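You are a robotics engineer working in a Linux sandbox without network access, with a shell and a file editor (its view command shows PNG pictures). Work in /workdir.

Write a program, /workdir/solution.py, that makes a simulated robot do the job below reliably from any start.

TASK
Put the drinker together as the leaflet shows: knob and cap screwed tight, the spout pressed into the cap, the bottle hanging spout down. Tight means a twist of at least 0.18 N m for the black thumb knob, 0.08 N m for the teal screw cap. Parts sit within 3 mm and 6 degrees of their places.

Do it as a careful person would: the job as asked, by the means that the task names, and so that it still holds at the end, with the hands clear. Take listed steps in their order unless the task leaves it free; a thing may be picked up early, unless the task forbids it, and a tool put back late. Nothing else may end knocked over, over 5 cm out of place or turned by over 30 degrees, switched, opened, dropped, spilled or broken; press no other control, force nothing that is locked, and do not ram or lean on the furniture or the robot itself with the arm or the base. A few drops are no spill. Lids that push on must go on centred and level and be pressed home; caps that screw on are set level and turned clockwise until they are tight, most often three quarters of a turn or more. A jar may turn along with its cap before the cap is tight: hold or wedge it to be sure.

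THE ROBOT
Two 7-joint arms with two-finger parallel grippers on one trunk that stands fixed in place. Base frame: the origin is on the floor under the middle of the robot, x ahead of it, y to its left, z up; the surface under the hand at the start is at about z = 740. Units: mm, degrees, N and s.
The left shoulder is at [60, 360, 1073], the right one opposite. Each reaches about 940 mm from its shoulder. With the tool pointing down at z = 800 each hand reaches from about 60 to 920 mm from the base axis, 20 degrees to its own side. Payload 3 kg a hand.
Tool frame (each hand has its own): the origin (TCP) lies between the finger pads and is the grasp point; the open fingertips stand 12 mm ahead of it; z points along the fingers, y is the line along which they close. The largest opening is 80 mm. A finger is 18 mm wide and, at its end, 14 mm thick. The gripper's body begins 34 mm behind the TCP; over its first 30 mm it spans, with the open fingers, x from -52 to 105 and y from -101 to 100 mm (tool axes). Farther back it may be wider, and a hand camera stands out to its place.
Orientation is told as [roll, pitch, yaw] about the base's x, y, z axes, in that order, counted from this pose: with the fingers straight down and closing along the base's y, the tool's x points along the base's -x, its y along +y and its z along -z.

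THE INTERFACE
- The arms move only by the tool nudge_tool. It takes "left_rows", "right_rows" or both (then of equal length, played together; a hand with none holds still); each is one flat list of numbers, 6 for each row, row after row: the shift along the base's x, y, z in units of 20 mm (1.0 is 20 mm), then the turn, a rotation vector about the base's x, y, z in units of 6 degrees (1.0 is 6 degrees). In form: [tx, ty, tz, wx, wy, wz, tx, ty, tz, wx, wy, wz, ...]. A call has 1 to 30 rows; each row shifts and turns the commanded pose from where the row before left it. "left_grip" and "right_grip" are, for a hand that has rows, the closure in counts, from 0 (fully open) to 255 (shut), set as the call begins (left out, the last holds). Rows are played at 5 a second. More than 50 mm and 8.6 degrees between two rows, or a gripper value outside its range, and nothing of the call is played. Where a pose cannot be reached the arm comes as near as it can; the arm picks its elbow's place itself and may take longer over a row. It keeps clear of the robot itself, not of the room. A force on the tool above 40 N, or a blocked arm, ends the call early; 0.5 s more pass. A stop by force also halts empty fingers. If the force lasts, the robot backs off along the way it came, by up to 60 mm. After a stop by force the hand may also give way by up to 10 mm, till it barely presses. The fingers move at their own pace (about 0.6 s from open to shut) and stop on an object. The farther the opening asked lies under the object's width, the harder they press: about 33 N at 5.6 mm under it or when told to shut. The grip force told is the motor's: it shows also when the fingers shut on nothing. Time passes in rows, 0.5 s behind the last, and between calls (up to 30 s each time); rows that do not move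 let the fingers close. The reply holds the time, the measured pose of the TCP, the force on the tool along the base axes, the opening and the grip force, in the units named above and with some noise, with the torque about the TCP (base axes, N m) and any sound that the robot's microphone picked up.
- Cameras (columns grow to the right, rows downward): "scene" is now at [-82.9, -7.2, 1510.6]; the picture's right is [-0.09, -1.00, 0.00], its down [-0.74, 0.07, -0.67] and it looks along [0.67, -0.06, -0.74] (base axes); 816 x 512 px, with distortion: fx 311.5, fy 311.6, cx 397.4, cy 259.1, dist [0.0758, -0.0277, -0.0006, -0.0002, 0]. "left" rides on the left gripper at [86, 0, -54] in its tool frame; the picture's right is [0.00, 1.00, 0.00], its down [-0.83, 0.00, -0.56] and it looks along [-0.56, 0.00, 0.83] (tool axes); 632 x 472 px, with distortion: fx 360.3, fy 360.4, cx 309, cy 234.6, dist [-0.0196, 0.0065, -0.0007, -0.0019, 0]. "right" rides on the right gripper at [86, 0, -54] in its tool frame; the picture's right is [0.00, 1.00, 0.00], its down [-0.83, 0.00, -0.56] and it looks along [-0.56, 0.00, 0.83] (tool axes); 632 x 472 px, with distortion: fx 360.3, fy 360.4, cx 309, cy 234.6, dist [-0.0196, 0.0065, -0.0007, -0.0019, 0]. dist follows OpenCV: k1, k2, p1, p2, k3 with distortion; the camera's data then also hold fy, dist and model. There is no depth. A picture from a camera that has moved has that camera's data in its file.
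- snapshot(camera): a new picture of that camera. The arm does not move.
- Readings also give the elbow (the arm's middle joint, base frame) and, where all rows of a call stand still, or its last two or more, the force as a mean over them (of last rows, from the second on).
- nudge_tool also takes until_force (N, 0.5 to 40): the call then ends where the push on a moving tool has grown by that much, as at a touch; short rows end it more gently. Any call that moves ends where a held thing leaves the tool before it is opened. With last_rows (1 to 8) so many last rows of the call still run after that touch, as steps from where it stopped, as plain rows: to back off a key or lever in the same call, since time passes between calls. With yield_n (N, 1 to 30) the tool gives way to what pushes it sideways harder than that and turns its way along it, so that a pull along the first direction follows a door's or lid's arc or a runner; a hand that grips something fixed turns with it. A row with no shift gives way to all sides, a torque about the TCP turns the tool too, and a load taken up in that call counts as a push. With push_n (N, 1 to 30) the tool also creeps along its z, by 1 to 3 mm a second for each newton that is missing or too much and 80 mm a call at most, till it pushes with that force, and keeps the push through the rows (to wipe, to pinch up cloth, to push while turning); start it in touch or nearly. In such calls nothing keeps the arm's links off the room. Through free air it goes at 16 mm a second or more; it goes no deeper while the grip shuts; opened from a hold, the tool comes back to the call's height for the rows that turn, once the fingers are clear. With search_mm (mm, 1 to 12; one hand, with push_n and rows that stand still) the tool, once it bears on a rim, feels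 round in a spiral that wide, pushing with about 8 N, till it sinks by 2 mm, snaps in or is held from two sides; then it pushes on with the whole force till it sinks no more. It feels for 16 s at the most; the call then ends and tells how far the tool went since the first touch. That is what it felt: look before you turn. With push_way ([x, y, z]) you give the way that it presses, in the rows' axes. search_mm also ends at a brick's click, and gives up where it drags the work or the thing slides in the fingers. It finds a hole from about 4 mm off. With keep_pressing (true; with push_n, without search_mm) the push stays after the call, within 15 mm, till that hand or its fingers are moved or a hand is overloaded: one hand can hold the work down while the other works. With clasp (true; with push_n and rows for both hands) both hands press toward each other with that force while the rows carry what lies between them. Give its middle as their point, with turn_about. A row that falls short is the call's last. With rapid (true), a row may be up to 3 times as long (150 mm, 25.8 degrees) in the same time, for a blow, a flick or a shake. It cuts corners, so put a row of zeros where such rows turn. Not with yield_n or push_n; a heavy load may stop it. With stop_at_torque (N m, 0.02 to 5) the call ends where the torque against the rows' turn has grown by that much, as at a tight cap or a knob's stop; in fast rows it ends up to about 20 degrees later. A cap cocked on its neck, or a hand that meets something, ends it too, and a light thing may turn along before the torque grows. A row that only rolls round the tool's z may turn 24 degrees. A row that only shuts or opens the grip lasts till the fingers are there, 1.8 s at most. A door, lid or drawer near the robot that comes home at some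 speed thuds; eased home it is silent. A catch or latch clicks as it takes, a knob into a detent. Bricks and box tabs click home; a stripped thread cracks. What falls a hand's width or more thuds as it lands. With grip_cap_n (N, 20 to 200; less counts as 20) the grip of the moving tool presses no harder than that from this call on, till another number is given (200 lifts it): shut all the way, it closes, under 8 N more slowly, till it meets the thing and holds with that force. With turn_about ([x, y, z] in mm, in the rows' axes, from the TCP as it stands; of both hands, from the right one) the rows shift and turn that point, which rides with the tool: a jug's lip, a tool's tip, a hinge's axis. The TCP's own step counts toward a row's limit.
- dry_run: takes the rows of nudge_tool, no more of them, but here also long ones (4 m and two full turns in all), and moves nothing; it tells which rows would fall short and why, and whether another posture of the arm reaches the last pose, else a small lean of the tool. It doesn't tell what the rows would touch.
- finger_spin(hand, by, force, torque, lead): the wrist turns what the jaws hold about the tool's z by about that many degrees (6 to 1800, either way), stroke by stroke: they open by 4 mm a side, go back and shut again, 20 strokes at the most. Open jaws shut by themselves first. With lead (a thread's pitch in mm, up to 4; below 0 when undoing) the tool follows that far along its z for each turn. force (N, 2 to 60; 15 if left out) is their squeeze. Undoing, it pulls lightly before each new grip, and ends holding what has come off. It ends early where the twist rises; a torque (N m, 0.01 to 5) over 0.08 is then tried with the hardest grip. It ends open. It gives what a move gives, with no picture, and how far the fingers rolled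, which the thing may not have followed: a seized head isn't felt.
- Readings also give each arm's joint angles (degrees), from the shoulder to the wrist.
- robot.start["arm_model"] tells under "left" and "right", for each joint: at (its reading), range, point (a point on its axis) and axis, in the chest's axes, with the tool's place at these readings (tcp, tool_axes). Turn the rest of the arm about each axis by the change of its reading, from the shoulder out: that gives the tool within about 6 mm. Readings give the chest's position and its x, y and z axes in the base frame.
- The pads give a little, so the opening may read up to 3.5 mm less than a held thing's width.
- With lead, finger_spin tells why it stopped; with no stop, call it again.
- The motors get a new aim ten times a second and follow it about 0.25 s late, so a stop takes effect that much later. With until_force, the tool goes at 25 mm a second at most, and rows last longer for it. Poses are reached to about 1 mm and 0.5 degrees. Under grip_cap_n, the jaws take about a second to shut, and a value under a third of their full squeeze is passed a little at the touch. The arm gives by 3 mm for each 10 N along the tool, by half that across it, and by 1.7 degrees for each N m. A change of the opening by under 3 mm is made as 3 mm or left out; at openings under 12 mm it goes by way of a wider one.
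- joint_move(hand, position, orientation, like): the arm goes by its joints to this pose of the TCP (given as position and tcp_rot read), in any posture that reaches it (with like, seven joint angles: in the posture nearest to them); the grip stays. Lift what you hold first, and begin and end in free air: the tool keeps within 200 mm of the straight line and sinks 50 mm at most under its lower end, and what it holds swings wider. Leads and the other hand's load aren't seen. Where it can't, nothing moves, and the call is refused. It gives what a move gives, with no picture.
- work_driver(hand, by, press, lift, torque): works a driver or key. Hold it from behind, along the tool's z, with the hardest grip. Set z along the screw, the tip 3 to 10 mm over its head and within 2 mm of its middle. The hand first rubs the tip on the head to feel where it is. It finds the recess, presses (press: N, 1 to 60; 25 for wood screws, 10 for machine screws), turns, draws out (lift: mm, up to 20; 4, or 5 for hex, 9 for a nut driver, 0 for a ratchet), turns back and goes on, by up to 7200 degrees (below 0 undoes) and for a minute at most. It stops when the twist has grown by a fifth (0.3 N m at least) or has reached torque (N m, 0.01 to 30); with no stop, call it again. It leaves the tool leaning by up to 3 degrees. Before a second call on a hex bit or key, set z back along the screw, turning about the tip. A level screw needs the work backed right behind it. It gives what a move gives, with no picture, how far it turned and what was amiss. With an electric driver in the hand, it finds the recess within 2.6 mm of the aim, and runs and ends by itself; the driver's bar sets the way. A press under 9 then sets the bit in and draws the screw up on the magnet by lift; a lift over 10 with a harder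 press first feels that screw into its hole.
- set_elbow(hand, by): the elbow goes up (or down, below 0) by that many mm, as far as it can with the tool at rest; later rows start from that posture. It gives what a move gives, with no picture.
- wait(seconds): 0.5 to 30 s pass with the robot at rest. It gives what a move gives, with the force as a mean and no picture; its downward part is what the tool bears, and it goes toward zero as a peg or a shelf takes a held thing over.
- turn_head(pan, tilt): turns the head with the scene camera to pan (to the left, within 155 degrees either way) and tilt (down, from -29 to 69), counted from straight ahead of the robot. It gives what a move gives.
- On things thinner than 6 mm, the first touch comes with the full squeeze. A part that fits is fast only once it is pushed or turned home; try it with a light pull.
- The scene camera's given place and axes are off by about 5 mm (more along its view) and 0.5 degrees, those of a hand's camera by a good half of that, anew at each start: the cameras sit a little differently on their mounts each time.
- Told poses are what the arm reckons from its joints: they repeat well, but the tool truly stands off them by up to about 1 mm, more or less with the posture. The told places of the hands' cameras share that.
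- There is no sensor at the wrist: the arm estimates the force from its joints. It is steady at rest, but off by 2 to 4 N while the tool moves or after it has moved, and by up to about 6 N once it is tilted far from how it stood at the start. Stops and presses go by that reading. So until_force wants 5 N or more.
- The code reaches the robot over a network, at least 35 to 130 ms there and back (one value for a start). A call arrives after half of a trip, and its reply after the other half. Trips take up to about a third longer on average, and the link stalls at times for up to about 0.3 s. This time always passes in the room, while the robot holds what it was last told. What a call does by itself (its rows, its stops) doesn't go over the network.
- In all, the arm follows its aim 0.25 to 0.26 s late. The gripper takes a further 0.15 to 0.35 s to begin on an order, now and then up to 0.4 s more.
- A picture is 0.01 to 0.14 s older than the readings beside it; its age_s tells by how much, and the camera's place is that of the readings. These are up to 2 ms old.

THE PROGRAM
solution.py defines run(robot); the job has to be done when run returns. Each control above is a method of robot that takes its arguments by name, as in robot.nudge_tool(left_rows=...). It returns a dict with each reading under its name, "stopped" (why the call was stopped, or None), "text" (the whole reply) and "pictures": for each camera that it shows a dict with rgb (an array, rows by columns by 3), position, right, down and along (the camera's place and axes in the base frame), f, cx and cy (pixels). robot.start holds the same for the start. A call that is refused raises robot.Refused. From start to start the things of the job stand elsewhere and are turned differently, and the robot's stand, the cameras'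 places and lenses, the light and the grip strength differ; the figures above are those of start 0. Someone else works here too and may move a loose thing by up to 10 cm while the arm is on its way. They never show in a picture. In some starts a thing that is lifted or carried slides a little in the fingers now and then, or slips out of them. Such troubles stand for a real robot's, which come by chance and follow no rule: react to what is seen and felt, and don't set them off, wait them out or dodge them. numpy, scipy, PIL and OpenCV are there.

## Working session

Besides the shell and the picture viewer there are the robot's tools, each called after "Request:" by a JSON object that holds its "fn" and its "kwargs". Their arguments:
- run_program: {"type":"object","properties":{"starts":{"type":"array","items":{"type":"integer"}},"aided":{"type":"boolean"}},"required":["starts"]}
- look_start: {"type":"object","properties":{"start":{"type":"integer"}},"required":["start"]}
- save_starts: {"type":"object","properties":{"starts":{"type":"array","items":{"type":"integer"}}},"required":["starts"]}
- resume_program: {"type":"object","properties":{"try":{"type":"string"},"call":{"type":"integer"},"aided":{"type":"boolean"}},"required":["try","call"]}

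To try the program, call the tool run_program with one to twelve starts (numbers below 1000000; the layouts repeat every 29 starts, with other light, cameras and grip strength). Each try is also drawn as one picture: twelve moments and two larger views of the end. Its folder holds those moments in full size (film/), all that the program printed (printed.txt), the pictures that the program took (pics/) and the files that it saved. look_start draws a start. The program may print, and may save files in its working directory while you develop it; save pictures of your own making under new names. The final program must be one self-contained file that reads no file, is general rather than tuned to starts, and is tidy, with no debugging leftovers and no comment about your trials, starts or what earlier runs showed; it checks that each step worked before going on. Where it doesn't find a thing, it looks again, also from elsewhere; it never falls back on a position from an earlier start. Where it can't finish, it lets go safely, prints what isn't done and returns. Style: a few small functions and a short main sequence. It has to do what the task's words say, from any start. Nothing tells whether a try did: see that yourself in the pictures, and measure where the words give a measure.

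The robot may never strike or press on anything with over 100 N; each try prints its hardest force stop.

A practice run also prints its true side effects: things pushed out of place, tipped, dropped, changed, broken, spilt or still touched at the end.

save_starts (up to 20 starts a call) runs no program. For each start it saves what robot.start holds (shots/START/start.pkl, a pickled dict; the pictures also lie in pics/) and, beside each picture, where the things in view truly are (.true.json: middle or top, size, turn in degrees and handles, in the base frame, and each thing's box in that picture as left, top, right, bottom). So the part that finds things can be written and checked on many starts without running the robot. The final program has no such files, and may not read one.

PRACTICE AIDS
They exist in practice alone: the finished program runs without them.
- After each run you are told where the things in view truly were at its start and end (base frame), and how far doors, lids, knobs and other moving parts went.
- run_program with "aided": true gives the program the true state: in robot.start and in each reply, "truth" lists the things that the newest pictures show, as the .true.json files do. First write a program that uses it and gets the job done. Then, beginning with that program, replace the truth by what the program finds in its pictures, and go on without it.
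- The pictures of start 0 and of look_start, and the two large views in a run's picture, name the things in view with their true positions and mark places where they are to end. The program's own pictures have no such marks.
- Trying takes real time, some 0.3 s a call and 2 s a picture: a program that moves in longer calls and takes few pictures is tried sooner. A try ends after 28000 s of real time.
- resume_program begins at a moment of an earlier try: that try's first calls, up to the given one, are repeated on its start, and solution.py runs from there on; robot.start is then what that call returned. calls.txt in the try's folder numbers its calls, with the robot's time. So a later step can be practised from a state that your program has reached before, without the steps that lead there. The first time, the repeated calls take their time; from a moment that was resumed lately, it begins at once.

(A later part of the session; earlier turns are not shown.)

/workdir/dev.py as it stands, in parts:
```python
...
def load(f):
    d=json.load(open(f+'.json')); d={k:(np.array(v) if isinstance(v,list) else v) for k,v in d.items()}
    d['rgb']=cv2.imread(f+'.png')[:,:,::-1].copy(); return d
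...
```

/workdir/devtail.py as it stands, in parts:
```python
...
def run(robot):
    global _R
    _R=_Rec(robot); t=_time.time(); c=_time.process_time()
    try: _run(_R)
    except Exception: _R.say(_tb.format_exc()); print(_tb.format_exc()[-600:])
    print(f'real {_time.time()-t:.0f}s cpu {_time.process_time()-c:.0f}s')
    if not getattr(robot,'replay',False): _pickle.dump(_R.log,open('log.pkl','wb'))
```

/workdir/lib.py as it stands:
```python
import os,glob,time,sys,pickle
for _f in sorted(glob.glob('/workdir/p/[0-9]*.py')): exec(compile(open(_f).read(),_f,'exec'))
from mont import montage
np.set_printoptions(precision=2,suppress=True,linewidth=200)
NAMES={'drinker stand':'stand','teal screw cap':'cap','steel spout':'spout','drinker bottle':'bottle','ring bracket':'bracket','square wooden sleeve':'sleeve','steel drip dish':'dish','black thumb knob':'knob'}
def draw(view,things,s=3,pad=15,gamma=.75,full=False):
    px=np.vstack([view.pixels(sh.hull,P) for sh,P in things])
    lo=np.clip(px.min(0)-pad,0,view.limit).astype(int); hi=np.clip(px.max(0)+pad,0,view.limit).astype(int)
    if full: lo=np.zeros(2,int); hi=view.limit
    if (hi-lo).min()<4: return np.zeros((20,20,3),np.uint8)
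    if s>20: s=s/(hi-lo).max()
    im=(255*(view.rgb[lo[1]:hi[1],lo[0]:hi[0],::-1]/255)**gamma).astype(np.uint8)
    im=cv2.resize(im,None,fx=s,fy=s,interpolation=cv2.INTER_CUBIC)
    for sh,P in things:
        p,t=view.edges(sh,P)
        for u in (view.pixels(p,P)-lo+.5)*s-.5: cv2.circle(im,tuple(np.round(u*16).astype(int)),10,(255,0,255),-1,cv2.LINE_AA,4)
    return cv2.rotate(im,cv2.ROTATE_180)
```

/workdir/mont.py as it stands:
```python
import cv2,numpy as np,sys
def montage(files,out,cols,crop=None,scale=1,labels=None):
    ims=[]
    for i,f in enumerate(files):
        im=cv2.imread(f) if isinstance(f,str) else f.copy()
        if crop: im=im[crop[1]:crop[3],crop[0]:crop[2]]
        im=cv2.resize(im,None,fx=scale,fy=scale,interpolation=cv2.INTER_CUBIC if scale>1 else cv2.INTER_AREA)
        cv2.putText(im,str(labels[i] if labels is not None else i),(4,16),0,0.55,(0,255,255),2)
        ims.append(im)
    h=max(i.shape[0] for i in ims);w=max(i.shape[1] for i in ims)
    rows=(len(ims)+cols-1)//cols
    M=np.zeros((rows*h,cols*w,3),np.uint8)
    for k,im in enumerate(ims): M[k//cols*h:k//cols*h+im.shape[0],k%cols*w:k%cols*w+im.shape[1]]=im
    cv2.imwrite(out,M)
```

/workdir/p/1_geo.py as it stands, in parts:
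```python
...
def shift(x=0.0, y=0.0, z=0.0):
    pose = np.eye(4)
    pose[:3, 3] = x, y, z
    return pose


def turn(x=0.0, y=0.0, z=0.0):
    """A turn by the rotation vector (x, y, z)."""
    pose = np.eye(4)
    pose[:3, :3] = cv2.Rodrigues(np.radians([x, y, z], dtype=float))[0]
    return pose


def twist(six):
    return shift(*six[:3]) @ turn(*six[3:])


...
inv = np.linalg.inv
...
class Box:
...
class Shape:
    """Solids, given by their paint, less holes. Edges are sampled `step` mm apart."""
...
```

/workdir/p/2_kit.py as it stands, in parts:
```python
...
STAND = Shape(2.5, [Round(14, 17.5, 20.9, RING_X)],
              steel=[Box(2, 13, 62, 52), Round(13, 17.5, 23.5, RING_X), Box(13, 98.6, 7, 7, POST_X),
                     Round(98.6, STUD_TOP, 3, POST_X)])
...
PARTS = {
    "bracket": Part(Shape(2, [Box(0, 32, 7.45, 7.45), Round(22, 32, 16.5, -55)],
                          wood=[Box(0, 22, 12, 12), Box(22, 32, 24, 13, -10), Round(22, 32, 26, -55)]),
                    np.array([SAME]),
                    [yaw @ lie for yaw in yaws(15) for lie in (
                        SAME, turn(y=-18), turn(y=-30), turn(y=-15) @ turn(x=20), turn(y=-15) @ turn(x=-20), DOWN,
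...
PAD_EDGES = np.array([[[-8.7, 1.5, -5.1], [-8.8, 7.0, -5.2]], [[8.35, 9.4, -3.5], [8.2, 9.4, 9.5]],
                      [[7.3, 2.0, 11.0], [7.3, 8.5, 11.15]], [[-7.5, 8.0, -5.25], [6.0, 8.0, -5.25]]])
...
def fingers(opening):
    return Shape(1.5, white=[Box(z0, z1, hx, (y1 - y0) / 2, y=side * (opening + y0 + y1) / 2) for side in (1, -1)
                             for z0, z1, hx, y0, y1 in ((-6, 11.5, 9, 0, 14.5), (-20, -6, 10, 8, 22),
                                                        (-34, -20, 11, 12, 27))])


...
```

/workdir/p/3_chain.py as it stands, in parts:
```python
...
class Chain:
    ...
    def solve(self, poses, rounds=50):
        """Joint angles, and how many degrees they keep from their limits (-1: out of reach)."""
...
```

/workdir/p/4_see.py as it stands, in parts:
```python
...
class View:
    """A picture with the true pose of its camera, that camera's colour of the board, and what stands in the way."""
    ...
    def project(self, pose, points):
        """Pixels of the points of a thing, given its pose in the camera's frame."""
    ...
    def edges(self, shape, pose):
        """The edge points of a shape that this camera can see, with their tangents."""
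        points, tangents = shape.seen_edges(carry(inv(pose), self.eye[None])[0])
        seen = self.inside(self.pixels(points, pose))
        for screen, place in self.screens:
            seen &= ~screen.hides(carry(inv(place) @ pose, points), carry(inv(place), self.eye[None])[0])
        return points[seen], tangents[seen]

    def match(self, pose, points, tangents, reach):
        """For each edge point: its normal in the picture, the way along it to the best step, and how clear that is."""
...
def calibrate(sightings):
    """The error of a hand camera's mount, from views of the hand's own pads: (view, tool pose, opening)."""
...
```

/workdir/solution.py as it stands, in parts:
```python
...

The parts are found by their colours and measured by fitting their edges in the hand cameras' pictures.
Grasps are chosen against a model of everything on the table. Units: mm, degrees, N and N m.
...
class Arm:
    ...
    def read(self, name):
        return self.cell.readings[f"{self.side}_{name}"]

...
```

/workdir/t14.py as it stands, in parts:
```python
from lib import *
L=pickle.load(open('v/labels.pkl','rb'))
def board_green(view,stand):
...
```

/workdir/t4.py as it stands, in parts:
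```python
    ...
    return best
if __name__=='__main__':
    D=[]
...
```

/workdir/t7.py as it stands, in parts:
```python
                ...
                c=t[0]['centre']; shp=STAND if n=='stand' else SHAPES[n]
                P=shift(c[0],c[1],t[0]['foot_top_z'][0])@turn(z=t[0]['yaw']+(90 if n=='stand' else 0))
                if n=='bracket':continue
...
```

```bash
cd /workdir; grep -v '^   #' runs/012_start0/trace.txt; grep -v '^   #' runs/012_start13/trace.txt; grep '^   #' runs/012_start0/trace.txt | head -24 | cut -c1-110
cat > replay.py <<'E'
"""replay.py RUN [solution]: runs a program on the recorded replies of a run (dev only)"""
import sys,os,pickle,cv2,numpy as np
class Done(BaseException): pass
class Replay:
    replay=True
    class Refused(Exception): pass
    def __init__(s,run):
        s.log=pickle.load(open(run+'/log.pkl','rb')); s.i=0; s.start=s.dec(s.log[0][2])
    def dec(s,r):
        r=dict(r)
        if r.get('pictures'): r['pictures']={c:dict(p,rgb=cv2.imdecode(p['rgb'],1)) for c,p in r['pictures'].items()}
        return r
    def __getattr__(s,name):
        def call(**k):
            s.i+=1
            if s.i>=len(s.log) or s.i>getattr(Replay,'stop',1e9): raise Done
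            n,k0,r=s.log[s.i]
            if n!=name: print('DIVERGED at',s.i,n,name); raise Done
            if isinstance(r,str): raise s.Refused(r)
            return s.dec(r)
        return call
def replay(run,sol=None,stop=1e9):
    run=os.path.abspath(run); g={'__name__':'sol'}; sol=os.path.abspath(sol) if sol else run+'/solution.py'
    exec(compile(open(sol).read(),sol,'exec'),g); g['_SHOW']=[]; Replay.stop=stop
    cwd=os.getcwd(); os.makedirs('/tmp/rp%d'%os.getpid(),exist_ok=True); os.chdir('/tmp/rp%d'%os.getpid())
    try: g['run'](Replay(run))
    except Done: pass
    os.chdir(cwd); return g
E
cat > show.py <<'E'
"""show.py RUN first last [names]: overlays of the fits between two call numbers"""
from lib import *
from replay import replay
g=replay(sys.argv[1],None,int(sys.argv[3])); ims=[];lab=[]
for n,name,f,shape,views in g['_SHOW']:
    if n>=int(sys.argv[2]) and (len(sys.argv)<5 or name in sys.argv[4].split(',')):
        for v,scr in views:
            v.screens=scr; ims.append(draw(v,[(shape,f.pose)],int(os.environ.get('SZ',220)))); lab.append(f'{n} {name[:7]} {f.score:.2f}')
montage(ims,'v/a.png',1400//int(os.environ.get('SZ',220)),labels=lab)
E
python3 show.py runs/012_start13 16 200
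```

```text
 judge stand n1 v2 score 0.54 err [-2.4 -0.7  0.4] tilt 0/0 at [573. -40. 814.] 0.3s
 judge bracket n6 v2 score 0.41 err [ 0.1 -0.4 10.8] tilt 172/0 at [526. 190. 773.] 0.3s
 judge sleeve n0 v2 score 0.00 None 0.0s
 judge bottle n8 v2 score 0.44 err [ 0.1 -0.9  5.8] tilt 1/0 at [ 448. -219.  807.] 0.2s
 judge dish n6 v2 score 0.20 err [-250.    44.9    1.7] tilt 21/0 at [686. 183. 764.] 0.2s
 judge knob n24 v2 score 0.49 err [-314.6   71.   -11.6] tilt 110/0 at [688. -54. 765.] 0.7s
 judge cap n4 v2 score 0.70 err [-0.5  0.6  1.3] tilt 6/0 at [ 631. -295.  769.] 0.1s
 judge spout n4 v2 score 0.59 err [-0.7  0.7  0.4] tilt 86/90 at [ 590. -360.  765.] 0.1s
leaflet (array([778.6, -74.8, 740.4]), array([ 1.4, 27. , -5.6])) [875.0, -82.0, 873.0] -96.0
 judge bracket n11 v2 score 0.47 err [-0.7  0.3  1.8] tilt 1/0 at [526. 190. 773.] 0.4s
 judge bracket n1 v2 score 0.45 err [0.5 0.9 0.8] tilt 6/0 at [526. 190. 773.] 0.2s
 judge sleeve n0 v2 score 0.00 None 0.0s
 judge bottle n1 v2 score 0.41 err [-0.1 -0.8  5.4] tilt 1/0 at [ 448. -219.  807.] 0.0s
 judge dish n1 v2 score 0.26 err [-247.7   44.5    1.6] tilt 32/0 at [686. 183. 764.] 0.0s
 judge dish n8 v2 score 0.70 err [-0.4 -1.3  1.4] tilt 172/0 at [686. 183. 764.] 0.1s
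 judge knob n1 v2 score 0.52 err [-314.6   72.6  -11.6] tilt 110/0 at [688. -54. 765.] 0.0s
 judge cap n1 v2 score 0.70 err [-0.5  0.3  1.7] tilt 6/0 at [ 631. -295.  769.] 0.0s
 judge spout n1 v2 score 0.65 err [-0.4  0.4 -0.5] tilt 85/90 at [ 590. -360.  765.] 0.0s
 judge bracket n1 v2 score 0.43 err [-0.8 -1.5  1.9] tilt 1/0 at [526. 190. 773.] 0.3s
 judge sleeve n8 v2 score 0.53 err [-1.6 -4.6  5.1] tilt 0/0 at [541. 263. 785.] 0.4s
 judge bottle n1 v2 score 0.48 err [-1.  -0.6  1. ] tilt 1/0 at [ 448. -219.  807.] 0.1s
 judge dish n1 v2 score 0.52 err [-1.7 -3.1  2.1] tilt 171/0 at [686. 183. 764.] 0.0s
 judge knob n1 v2 score 0.09 err [-317.    70.4  -12.3] tilt 104/0 at [688. -54. 765.] 0.1s
 judge knob n24 v2 score 0.46 err [-2.8 -0.5  7.6] tilt 69/0 at [688. -54. 765.] 0.8s
 judge cap n1 v2 score 0.71 err [-4.4  4.6  8.5] tilt 1/0 at [ 631. -295.  769.] 0.1s
 judge spout n1 v2 score 0.39 err [-2.3  2.4  3.2] tilt 85/90 at [ 590. -360.  765.] 0.1s
 judge sleeve n11 v2 score 0.58 err [-1.9  0.3  2. ] tilt 1/0 at [541. 263. 785.] 0.5s
 judge bottle n11 v2 score 0.42 err [-1.   0.2  1.5] tilt 1/0 at [ 448. -219.  807.] 0.4s
 judge dish n5 v2 score 0.33 err [-0.7 -1.5  0.7] tilt 176/0 at [686. 183. 764.] 0.3s
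 judge knob n11 v2 score 0.33 err [0.6 1.4 3. ] tilt 178/0 at [688. -54. 765.] 0.4s
 judge cap n11 v2 score 0.48 err [-1.1  0.1  0.7] tilt 2/0 at [ 631. -295.  769.] 0.5s
 judge spout n10 v2 score 0.44 err [ 0.1 -0.   1.6] tilt 84/90 at [ 590. -360.  765.] 0.4s
 judge stand n1 v2 score 0.54 err [-0.9 -0.  -3.1] tilt 0/0 at [623. -40. 814.] 0.4s
 judge bracket n8 v2 score 0.66 err [ 0.2  1.2 -2.2] tilt 30/30 at [803. 235. 758.] 0.2s
 judge sleeve n8 v2 score 0.48 err [-0.9  1.4 -2.5] tilt 2/0 at [538. 214. 785.] 0.2s
 judge bottle n8 v2 score 0.41 err [ 1.4  0.1 -1.8] tilt 0/0 at [749. -49. 807.] 0.2s
 judge dish n10 v2 score 0.28 err [-101.5  137.2  -21.4] tilt 161/0 at [511.  -6. 764.] 0.3s
 judge knob n20 v2 score 0.54 err [-64.  -26.7 -13.3] tilt 110/0 at [488.  65. 765.] 0.4s
 judge cap n12 v2 score 0.66 err [ 1.2 -0.7 -2.5] tilt 3/0 at [ 671. -246.  769.] 0.3s
 judge spout n8 v2 score 0.42 err [-0.4 -0.6 -4.1] tilt 87/90 at [495. -94. 765.] 0.4s
leaflet (array([832.2, -60.7, 736.9]), array([ 0.8, 27. , -3.4])) [925.0, -66.0, 873.0] -94.0
 judge bracket n11 v2 score 0.42 err [-0.1  1.3 -1.2] tilt 30/30 at [803. 235. 758.] 0.4s
 judge sleeve n11 v2 score 0.44 err [-2.   2.9 -4.5] tilt 1/0 at [538. 214. 785.] 0.4s
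 judge bottle n11 v2 score 0.44 err [ 1.4 -0.5 -0.7] tilt 1/0 at [749. -49. 807.] 0.5s
 judge dish n3 v2 score 0.13 err [-100.6  143.5  -18.8] tilt 1/0 at [511.  -6. 764.] 0.2s
 judge bracket n1 v2 score 0.66 err [-0.1  0.8 -1.8] tilt 30/30 at [803. 235. 758.] 0.3s
 judge sleeve n1 v2 score 0.42 err [ 0.1 -0.3 -3.2] tilt 2/0 at [538. 214. 785.] 0.0s
 judge bottle n1 v2 score 0.39 err [ 1.1 -0.1 -1.6] tilt 0/0 at [749. -49. 807.] 0.1s
 judge dish n1 v2 score 0.28 err [-102.4  140.2  -23.3] tilt 159/0 at [511.  -6. 764.] 0.0s
 judge dish n12 v2 score 0.29 err [-100.6   41.1  -19.7] tilt 162/0 at [511.  -6. 764.] 0.3s
 judge knob n1 v2 score 0.42 err [-63.7 -29.7 -13. ] tilt 110/0 at [488.  65. 765.] 0.0s
 judge cap n1 v2 score 0.66 err [ 1.2 -1.1 -2.3] tilt 4/0 at [ 671. -246.  769.] 0.0s
 judge spout n1 v2 score 0.41 err [-0.2 -0.9 -3.9] tilt 89/90 at [495. -94. 765.] 0.0s
 judge dish n3 v2 score 0.09 err [-99.3  59.9 -21.9] tilt 173/0 at [511.  -6. 764.] 0.1s
 judge bracket n1 v2 score 0.65 err [ 1.6  2.2 -4.1] tilt 30/30 at [803. 235. 758.] 0.3s
 judge sleeve n1 v2 score 0.51 err [-0.5  1.3 -4.1] tilt 1/0 at [538. 214. 785.] 0.1s
 judge bottle n1 v2 score 0.56 err [ 1.6  0.4 -2.1] tilt 1/0 at [749. -49. 807.] 0.1s
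 judge dish n1 v2 score 0.08 err [-100.9   37.3  -19.8] tilt 167/0 at [511.  -6. 764.] 0.0s
 judge dish n10 v2 score 0.16 err [-30.9  76.2  -1.9] tilt 173/0 at [511.  -6. 764.] 0.4s
 judge knob n1 v2 score 0.00 err [-65.8 -31.8 -12.8] tilt 105/0 at [488.  65. 765.] 0.1s
 judge knob n24 v2 score 0.24 err [ -83.1 -444.3  -15.5] tilt 61/0 at [488.  65. 765.] 0.9s
 judge cap n1 v2 score 0.73 err [ 0.8 -1.  -3.6] tilt 1/0 at [ 671. -246.  769.] 0.1s
 judge spout n1 v2 score 0.40 err [ 0.5 -1.4 -4. ] tilt 90/90 at [495. -94. 765.] 0.1s
 judge dish n1 v2 score 0.05 err [-30.4  75.8  -1.4] tilt 176/0 at [511.  -6. 764.] 0.0s
 judge bracket n1 v2 score 0.55 err [ 1.   0.  -4.3] tilt 30/30 at [803. 235. 758.] 0.3s
 judge sleeve n1 v2 score 0.41 err [-2.8  0.7 -4.9] tilt 4/0 at [538. 214. 785.] 0.0s
 judge bottle n1 v2 score 0.44 err [ 0.3  0.5 -0.8] tilt 1/0 at [749. -49. 807.] 0.1s
 judge dish n1 v2 score 0.16 err [-32.4  73.2  -1.5] tilt 170/0 at [511.  -6. 764.] 0.0s
 judge dish n6 v2 score 0.43 err [ 1.5 -0.9 -1.4] tilt 170/0 at [511.  -6. 764.] 0.2s
 judge knob n1 v2 score 0.00 None 0.0s
 judge knob n12 v2 score 0.31 err [-3.3 -1.3  2.7] tilt 79/0 at [488.  65. 765.] 0.3s
 judge cap n1 v2 score 0.68 err [ 0.2  1.2 -3.4] tilt 6/0 at [ 671. -246.  769.] 0.0s
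 judge spout n1 v2 score 0.33 err [ 1.7 -2.8 -3.5] tilt 92/90 at [495. -94. 765.] 0.1s
 judge dish n5 v2 score 0.33 err [ 1.6  0.8 -2.4] tilt 2/0 at [511.  -6. 764.] 0.2s
 judge knob n11 v2 score 0.29 err [ 0.4  0.5 -1. ] tilt 8/0 at [488.  65. 765.] 0.3s
 judge cap n11 v2 score 0.42 err [ 0.8 -0.3 -1.4] tilt 2/0 at [ 671. -246.  769.] 0.4s
 judge spout n11 v2 score 0.47 err [ 2.   0.5 -1.4] tilt 89/90 at [495. -94. 765.] 0.5s
   #1 2s joint l [ 449.8  390.  1107.2] [-0.1  0.1 -0.1] F [ 1.9 -0.5  0.1] M [-0.05, 0.11, 0.05] op 79.9  
   #2 3s joint r [ 450.  -390.5 1107.6] [ 0.  -0.2  0.1] F [ 0.2 -2.6 -0.2] M [0.49, 0.11, 0.11] op 79.9  
   #3 snapshot {'camera': 'scene'}
   #4 5s joint r [ 520.1 -412.6 1107.2] [-0.1  0.1  0.1] F [ 1.9 -0.6  1.3] M [0.01, 0.37, -0.01] op 79.9  
   #5 8s joint l [ 611.7  134.6 1144.2] [ 0.1 22.   0.1] F [ 0.7  1.5 -0.2] M [-0.24, 0.25, 0.11] op 79.9  
   #6 9s nudge l [ 611.9  134.7 1144.5] [ 0.1 22.   0.1] F [ 0.5  0.7 -0.2] M [-0.09, 0.16, 0.13] op 69.8 {'le
   #7 snapshot {'camera': 'left'}
   #8 10s nudge l [ 611.9  134.6 1144.5] [ 0.1 22.   0.1] F [ 0.5  0.7 -0.1] M [-0.1, 0.16, 0.12] op 25.2 {'le
   #9 snapshot {'camera': 'left'}
   #10 14s joint l [ 520.1  367.7 1107.2] [ 0.1 -0.2 -0.1] F [2.8 0.  1.1] M [0.0, 0.24, 0.12] op 25.2  
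   #11 17s joint r [ 610.5 -226.7 1143.9] [-0.1 22.1 -0.2] F [ 1.   0.1 -0.1] M [-0.16, 0.46, 0.06] op 79.9  
   #12 19s nudge r [ 610.5 -225.5 1143.9] [-0.1 22.1 -0.2] F [ 0.  -0.3  0.6] M [-0.03, 0.28, 0.05] op 69.8 {'
   #13 snapshot {'camera': 'right'}
   #14 21s nudge r [ 610.5 -225.6 1143.8] [-0.1 22.1 -0.2] F [-0.1 -0.4  0.7] M [-0.02, 0.27, 0.04] op 25.2 {'
   #15 snapshot {'camera': 'right'}
   #16 28s joint r [ 519.6 -410.5 1107.5] [ 0.   0.1 -0.1] F [ 1.1 -1.   1. ] M [0.01, 0.26, 0.1] op 25.2  
   #17 30s joint l [497.2 239.6 943.1] [ -0.1   0.  -60.1] F [0.7 0.5 2.3] M [-0.14, 0.25, 0.37] op 25.2  
   #18 snapshot {'camera': 'left'}
   #19 34s joint l [497.1 139.5 942.9] [ 0.2 -0.1 60.1] F [ 3.1 -0.5  0. ] M [0.05, 0.4, 0.1] op 25.2  
   #20 snapshot {'camera': 'left'}
   #21 38s joint l [ 610.1  139.1 1144.7] [-0.1 22.2 -0.1] F [ 1.5 -0.8  0.3] M [0.12, 0.11, 0.02] op 25.2  
   #22 snapshot {'camera': 'left'}
   #23 41s joint l [ 519.6  369.8 1107.8] [ 0.   0.1 -0.1] F [ 0.2 -1.5 -0.1] M [0.04, 0.08, 0.2] op 25.2  
   #24 43s joint r [ 609.9 -220.1 1144.6] [ 0.  21.8 -0.1] F [ 0.1 -1.4 -2.8] M [0.1, 0.41, -0.06] op 25.2  Traceback (most recent call last):
  File "/workdir/show.py", line 4, in <module>
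    g=replay(sys.argv[1],None,int(sys.argv[3])); ims=[];lab=[]
  File "/workdir/replay.py", line 26, in replay
    try: g['run'](Replay(run))
                  ~~~~~~^^^^^
  File "/workdir/replay.py", line 8, in __init__
    s.log=pickle.load(open(run+'/log.pkl','rb')); s.i=0; s.start=s.dec(s.log[0][2])
                      ~~~~^^^^^^^^^^^^^^^^^^^^^
FileNotFoundError: [Errno 2] No such file or directory: '/workdir/runs/012_start13/log.pkl'
```

View /workdir/v/a.png

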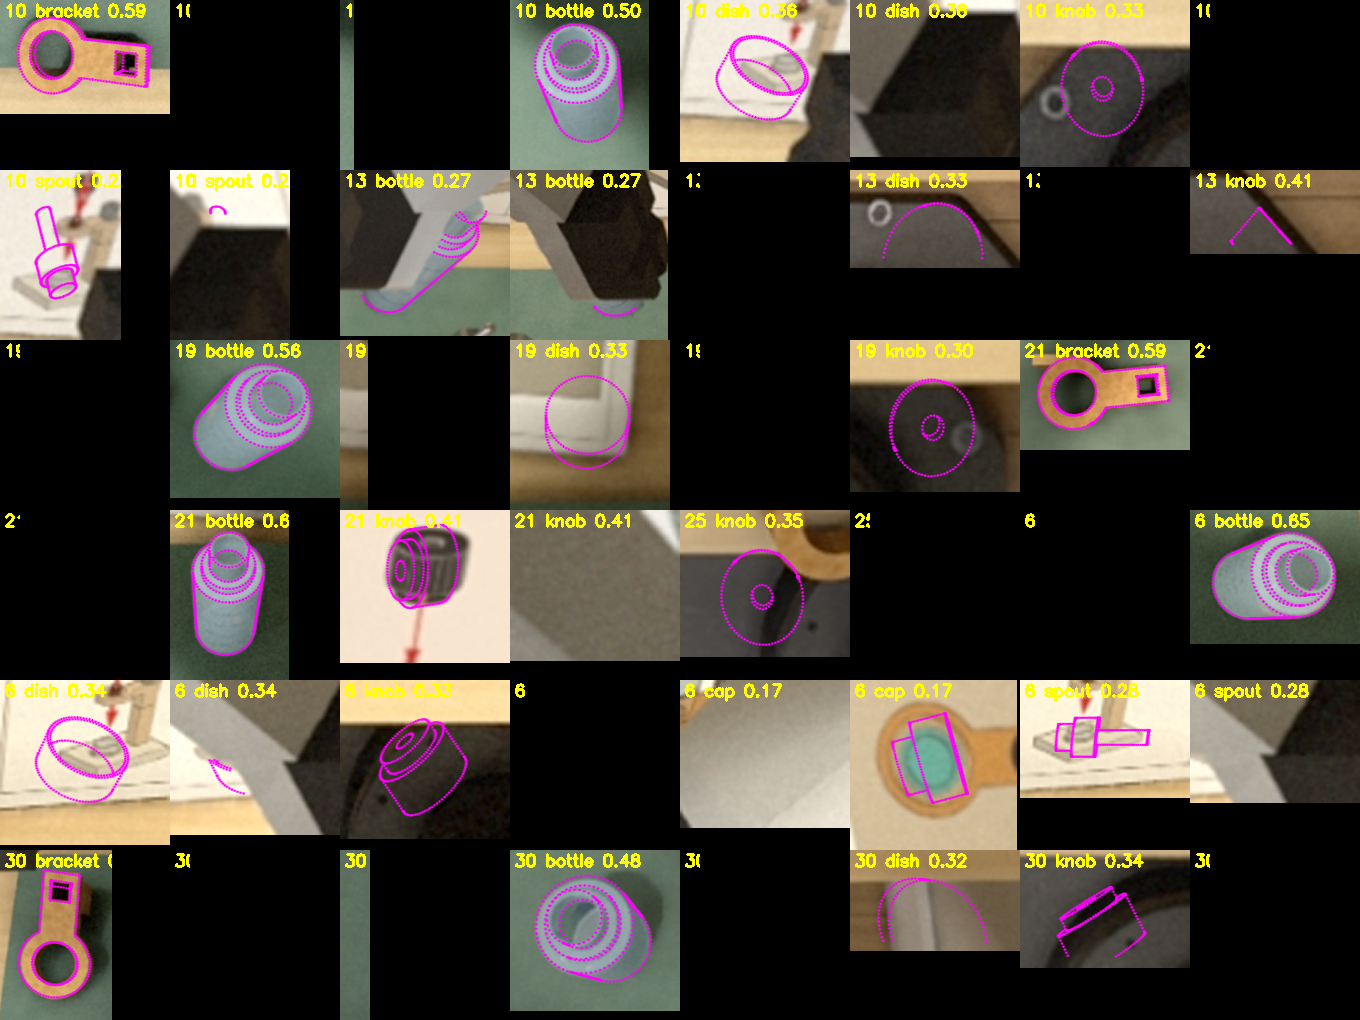

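```bash
cd /workdir; sed -i "s/if not getattr(robot,'replay',False):/if type(robot).__name__!='Replay':/" devtail.py
python3 - <<'E'
import json,glob
for s in (0,1,2,13,28):
    for c in ('left','right','scene'):
        j=json.load(open(glob.glob(f'/workdir/shots/{s}/pics/*{c}.json')[0])); print(s,c,{k:j[k] for k in j if k in('f','fy','cx','cy','dist')})
E
cat > t16.py <<'E'
from lib import *
L=pickle.load(open('v/labels.pkl','rb'))
BOARD=Shape(6,green=[Box(-17,0,150,390)])
def pads(opening):
    mirror=np.array([[[1,1,1]],[[1,-1,1]]]); p=np.linspace(PAD_EDGES[:,0],PAD_EDGES[:,1],8).reshape(-1,3); t=np.tile(PAD_EDGES[:,1]-PAD_EDGES[:,0],(8,1))/10
    return np.vstack((p+[0,opening/2,0])*mirror),np.vstack(t*mirror)
for f,l in list(L.items())[:14]:
    S=pickle.load(open(f,'rb'))
    for h in('left','right'):
        M=calibrate([(View(p),p['tool'],p['opening']) for p in S if p['hand']==h and p['tag'] in('fingers','survey')]).pose
        sights=[]
        for p in S:
            if p['hand']!=h: continue
            v=View(p,M,None,[(fingers(round(p['opening'])),p['tool'])]); v.f0=v.focal.copy(); v.c0=v.centre.copy()
            if p['tag'] in('fingers','survey'): sights.append((v,pads(p['opening']),p['tool'],3.))
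            sights.append((v,v.edges(STAND,l['poses']['stand']),l['poses']['stand'],.3))
            sights.append((v,v.edges(BOARD,l['poses']['stand']),l['poses']['stand'],.3))
            for k,t in l['truth'].items():
                if NAMES.get(k) in('cap','sleeve','bottle','dish') and not t['tilt']:
                    P=shift(*t['centre'][:2],t['foot_top_z'][0])@turn(z=t['yaw']); sights.append((v,v.edges(PARTS[NAMES[k]].shape,P),P,.3))
        res=[]
        for sp in (np.array([5,5,5,1,1,1,1e-3,1e-3,1e-3]),np.array([5,5,5,1,1,1,3,1e-3,1e-3])):
          x=np.zeros(9)
          for reach in (8,6,6,4,4,3,3,2,2):
            A=np.diag(sp**-2.);b=-x/sp**2;hit=[]
            for v,(p,t),P,wt in sights:
                if len(p)<5: continue
                def pr(x): v.focal=v.f0*(1+x[6]/100); v.centre=v.c0+x[7:]; return inv(twist(x[:6]))@inv(v.pose)@P
                n,off,cl=v.match(pr(x),p,t,reach); u=v.project(pr(x),p); J=np.array([((v.project(pr(x+1e-3*e),p)-u)*n).sum(1)/1e-3 for e in np.eye(9)])
                w=wt*cl/(1+(off/(.35*reach))**2); A+=(J*w)@J.T;b+=(J*w)@off; hit.append(cl*np.exp(-(off/1.2)**2))
            x+=np.linalg.solve(A,b)
          res.append((x[:7].copy(),np.concatenate(hit).mean()))
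        print(f[5:16],h[0],M[:3,3].round(1),'|',res[0][0][:6].round(1),round(res[0][1],2),'|',res[1][0].round(1),round(res[1][1],2))
E
python3 t16.py
```

```text
0 left {'f': 360.3, 'cx': 309.0, 'cy': 234.6, 'fy': 360.4, 'dist': [-0.0196, 0.0065, -0.0007, -0.0019, 0]}
0 right {'f': 360.3, 'cx': 309.0, 'cy': 234.6, 'fy': 360.4, 'dist': [-0.0196, 0.0065, -0.0007, -0.0019, 0]}
0 scene {'f': 311.5, 'cx': 397.4, 'cy': 259.1, 'fy': 311.6, 'dist': [0.0758, -0.0277, -0.0006, -0.0002, 0]}
1 left {'f': 360.3, 'cx': 309.0, 'cy': 234.6, 'fy': 360.4, 'dist': [-0.0196, 0.0065, -0.0007, -0.0019, 0]}
1 right {'f': 360.3, 'cx': 309.0, 'cy': 234.6, 'fy': 360.4, 'dist': [-0.0196, 0.0065, -0.0007, -0.0019, 0]}
1 scene {'f': 359.9, 'cx': 397.4, 'cy': 259.1, 'fy': 360.1, 'dist': [0.0758, -0.0277, -0.0006, -0.0002, 0]}
2 left {'f': 360.3, 'cx': 309.0, 'cy': 234.6, 'fy': 360.4, 'dist': [-0.0196, 0.0065, -0.0007, -0.0019, 0]}
2 right {'f': 360.3, 'cx': 309.0, 'cy': 234.6, 'fy': 360.4, 'dist': [-0.0196, 0.0065, -0.0007, -0.0019, 0]}
2 scene {'f': 324.0, 'cx': 397.4, 'cy': 259.1, 'fy': 324.2, 'dist': [0.0758, -0.0277, -0.0006, -0.0002, 0]}
13 left {'f': 360.3, 'cx': 309.0, 'cy': 234.6, 'fy': 360.4, 'dist': [-0.0196, 0.0065, -0.0007, -0.0019, 0]}
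13 right {'f': 360.3, 'cx': 309.0, 'cy': 234.6, 'fy': 360.4, 'dist': [-0.0196, 0.0065, -0.0007, -0.0019, 0]}
13 scene {'f': 378.0, 'cx': 397.4, 'cy': 259.1, 'fy': 378.2, 'dist': [0.0758, -0.0277, -0.0006, -0.0002, 0]}
28 left {'f': 360.3, 'cx': 309.0, 'cy': 234.6, 'fy': 360.4, 'dist': [-0.0196, 0.0065, -0.0007, -0.0019, 0]}
28 right {'f': 360.3, 'cx': 309.0, 'cy': 234.6, 'fy': 360.4, 'dist': [-0.0196, 0.0065, -0.0007, -0.0019, 0]}
28 scene {'f': 341.1, 'cx': 397.4, 'cy': 259.1, 'fy': 341.3, 'dist': [0.0758, -0.0277, -0.0006, -0.0002, 0]}
008_start10 l [ 0.1 -3.2 -7.2] | [-0.2 -1.   0.3 -0.6  0.  -0.1] 0.47 | [-0.3 -0.7  1.3 -0.5  0.1 -0.1 -0.9] 0.5
008_start10 r [0.4 0.7 7. ] | [-0.  -0.3 -0.3 -0.1  0.   0.1] 0.46 | [ 0.  -0.   0.8 -0.   0.   0.1 -0.9] 0.48
008_start13 l [-4.8 -0.1  1.2] | [ 0.2 -0.5  0.1 -0.3 -0.1  0.1] 0.47 | [ 0.1 -0.2  0.9 -0.2 -0.   0.1 -0.9] 0.51
008_start13 r [1.2 0.8 1.6] | [-0.2 -0.1 -0.3  0.   0.1  0. ] 0.52 | [-0.2  0.   0.5  0.   0.1  0.  -0.7] 0.54
008_start19 l [ 1.9 -0.4  1.7] | [ 0.1 -0.4 -0.1 -0.2 -0.1 -0.1] 0.52 | [-0.1 -0.2  0.8 -0.2 -0.  -0.1 -0.7] 0.56
008_start19 r [2.2 1.6 0.1] | [-0.3 -0.7  0.1 -0.4  0.2  0. ] 0.48 | [-0.1 -0.5  0.9 -0.4  0.1  0.  -0.6] 0.49
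008_start21 l [-1.3 -2.4 -1.3] | [ 0.2 -0.5  0.  -0.3 -0.1  0.1] 0.5 | [ 0.  -0.1  1.1 -0.1  0.   0.1 -1.1] 0.52
008_start21 r [ 1.6 -2.1  0.7] | [-0.1 -0.2 -0.5 -0.   0.1  0.1] 0.48 | [-0.1  0.1  0.8  0.1  0.1  0.1 -0.8] 0.5
008_start25 l [1.2 5.8 1.2] | [ 0.2 -0.  -0.1  0.  -0.1  0. ] 0.6 | [ 0.1  0.1  0.4  0.  -0.   0.  -0.5] 0.62
008_start25 r [-1.5  0.2 -4. ] | [-0.2 -0.5 -0.3 -0.2  0.  -0.1] 0.54 | [-0.  -0.2  0.5 -0.1 -0.1 -0.1 -0.5] 0.55
008_start6/ l [4.5 0.  2. ] | [-0.4 -0.1 -0.5  0.1  0.3 -0.1] 0.57 | [-0.5  0.   0.2  0.1  0.3 -0.  -0.5] 0.59
008_start6/ r [-0.5  1.2  1.4] | [-0.5 -0.1 -0.2 -0.   0.3 -0. ] 0.55 | [-0.3 -0.   0.6 -0.   0.2 -0.1 -0.7] 0.58
009_start30 l [-0.8 -0.6 -0.3] | [ 0.1 -0.1 -0.2 -0.  -0.1 -0.1] 0.52 | [-0.1 -0.1  0.6 -0.  -0.  -0.1 -0.7] 0.56
009_start30 r [-0.3 -0.1 10.9] | [ 0.3 -0.3 -0.3 -0.1 -0.1  0.2] 0.52 | [ 0.3 -0.2  0.5 -0.1 -0.2  0.1 -0.7] 0.55
009_start32 l [-0.1  0.7 -0.3] | [ 0.1 -0.6  0.1 -0.3 -0.1 -0. ] 0.49 | [ 0.  -0.4  0.8 -0.2 -0.  -0.  -0.6] 0.5
009_start32 r [ 0.5 -1.1  3. ] | [-0.3 -0.7 -0.2 -0.3  0.2  0.2] 0.55 | [-0.  -0.3  1.1 -0.2  0.1  0.2 -0.9] 0.58
009_start36 l [-0.3 -2.2 -2.9] | [-0.3 -0.6  0.  -0.3  0.1 -0.2] 0.59 | [-0.4 -0.4  0.7 -0.2  0.1 -0.2 -0.6] 0.61
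009_start36 r [ 0.3  1.8 -2.2] | [ 0.  -0.  -0.2  0.  -0.  -0. ] 0.62 | [ 0.1  0.1  0.4  0.1 -0.1 -0.  -0.5] 0.63
009_start37 l [-0.2  1.1 -4.2] | [-0.2 -0.5  0.  -0.3  0.1 -0.1] 0.54 | [-0.3 -0.4  0.7 -0.2  0.1 -0.  -0.5] 0.56
009_start37 r [-0.2 -0.8  4.7] | [-0.4 -0.2 -0.3 -0.   0.2 -0. ] 0.5 | [-0.4  0.   0.4  0.   0.2 -0.1 -0.6] 0.51
009_start41 l [-0.2 -0.5  0.3] | [ 0.  -0.6 -0.1 -0.3 -0.  -0.1] 0.47 | [-0.2 -0.6  1.1 -0.4  0.1 -0.1 -1. ] 0.51
009_start41 r [4.1 2.7 4.8] | [-0.2 -0.6  0.1 -0.3  0.1 -0. ] 0.54 | [-0.1 -0.5  0.7 -0.3  0.1 -0.  -0.5] 0.56
009_start46 l [-0.2 -1.1  0.2] | [-0.5 -0.5 -0.2 -0.2  0.3 -0.1] 0.54 | [-0.6 -0.3  0.5 -0.2  0.3 -0.1 -0.4] 0.55
009_start46 r [-1.9 -0.8  0.3] | [ 0.2 -0.3 -0.  -0.2 -0.1  0. ] 0.6 | [ 0.2 -0.2  0.6 -0.1 -0.1  0.  -0.5] 0.61
009_start49 l [0.9 0.4 1.2] | [ 0.1 -0.3 -0.5 -0.   0.   0.1] 0.58 | [-0.  -0.1  0.3  0.   0.   0.  -0.5] 0.59
009_start49 r [-2.8 -1.8  1. ] | [ 0.2 -0.5 -0.4 -0.2 -0.2 -0. ] 0.56 | [ 0.2 -0.2  0.8 -0.1 -0.2 -0.  -0.7] 0.57
009_start53 l [-1.1  2.5  0.2] | [ 0.2 -1.   0.3 -0.6 -0.1  0. ] 0.59 | [ 0.1 -0.9  0.9 -0.5 -0.1  0.  -0.5] 0.6
009_start53 r [0.4 1.  3.9] | [ 0.2 -0.4 -0.2 -0.2 -0.1  0.1] 0.52 | [ 0.3 -0.3  0.8 -0.1 -0.2  0.1 -0.8] 0.55
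```

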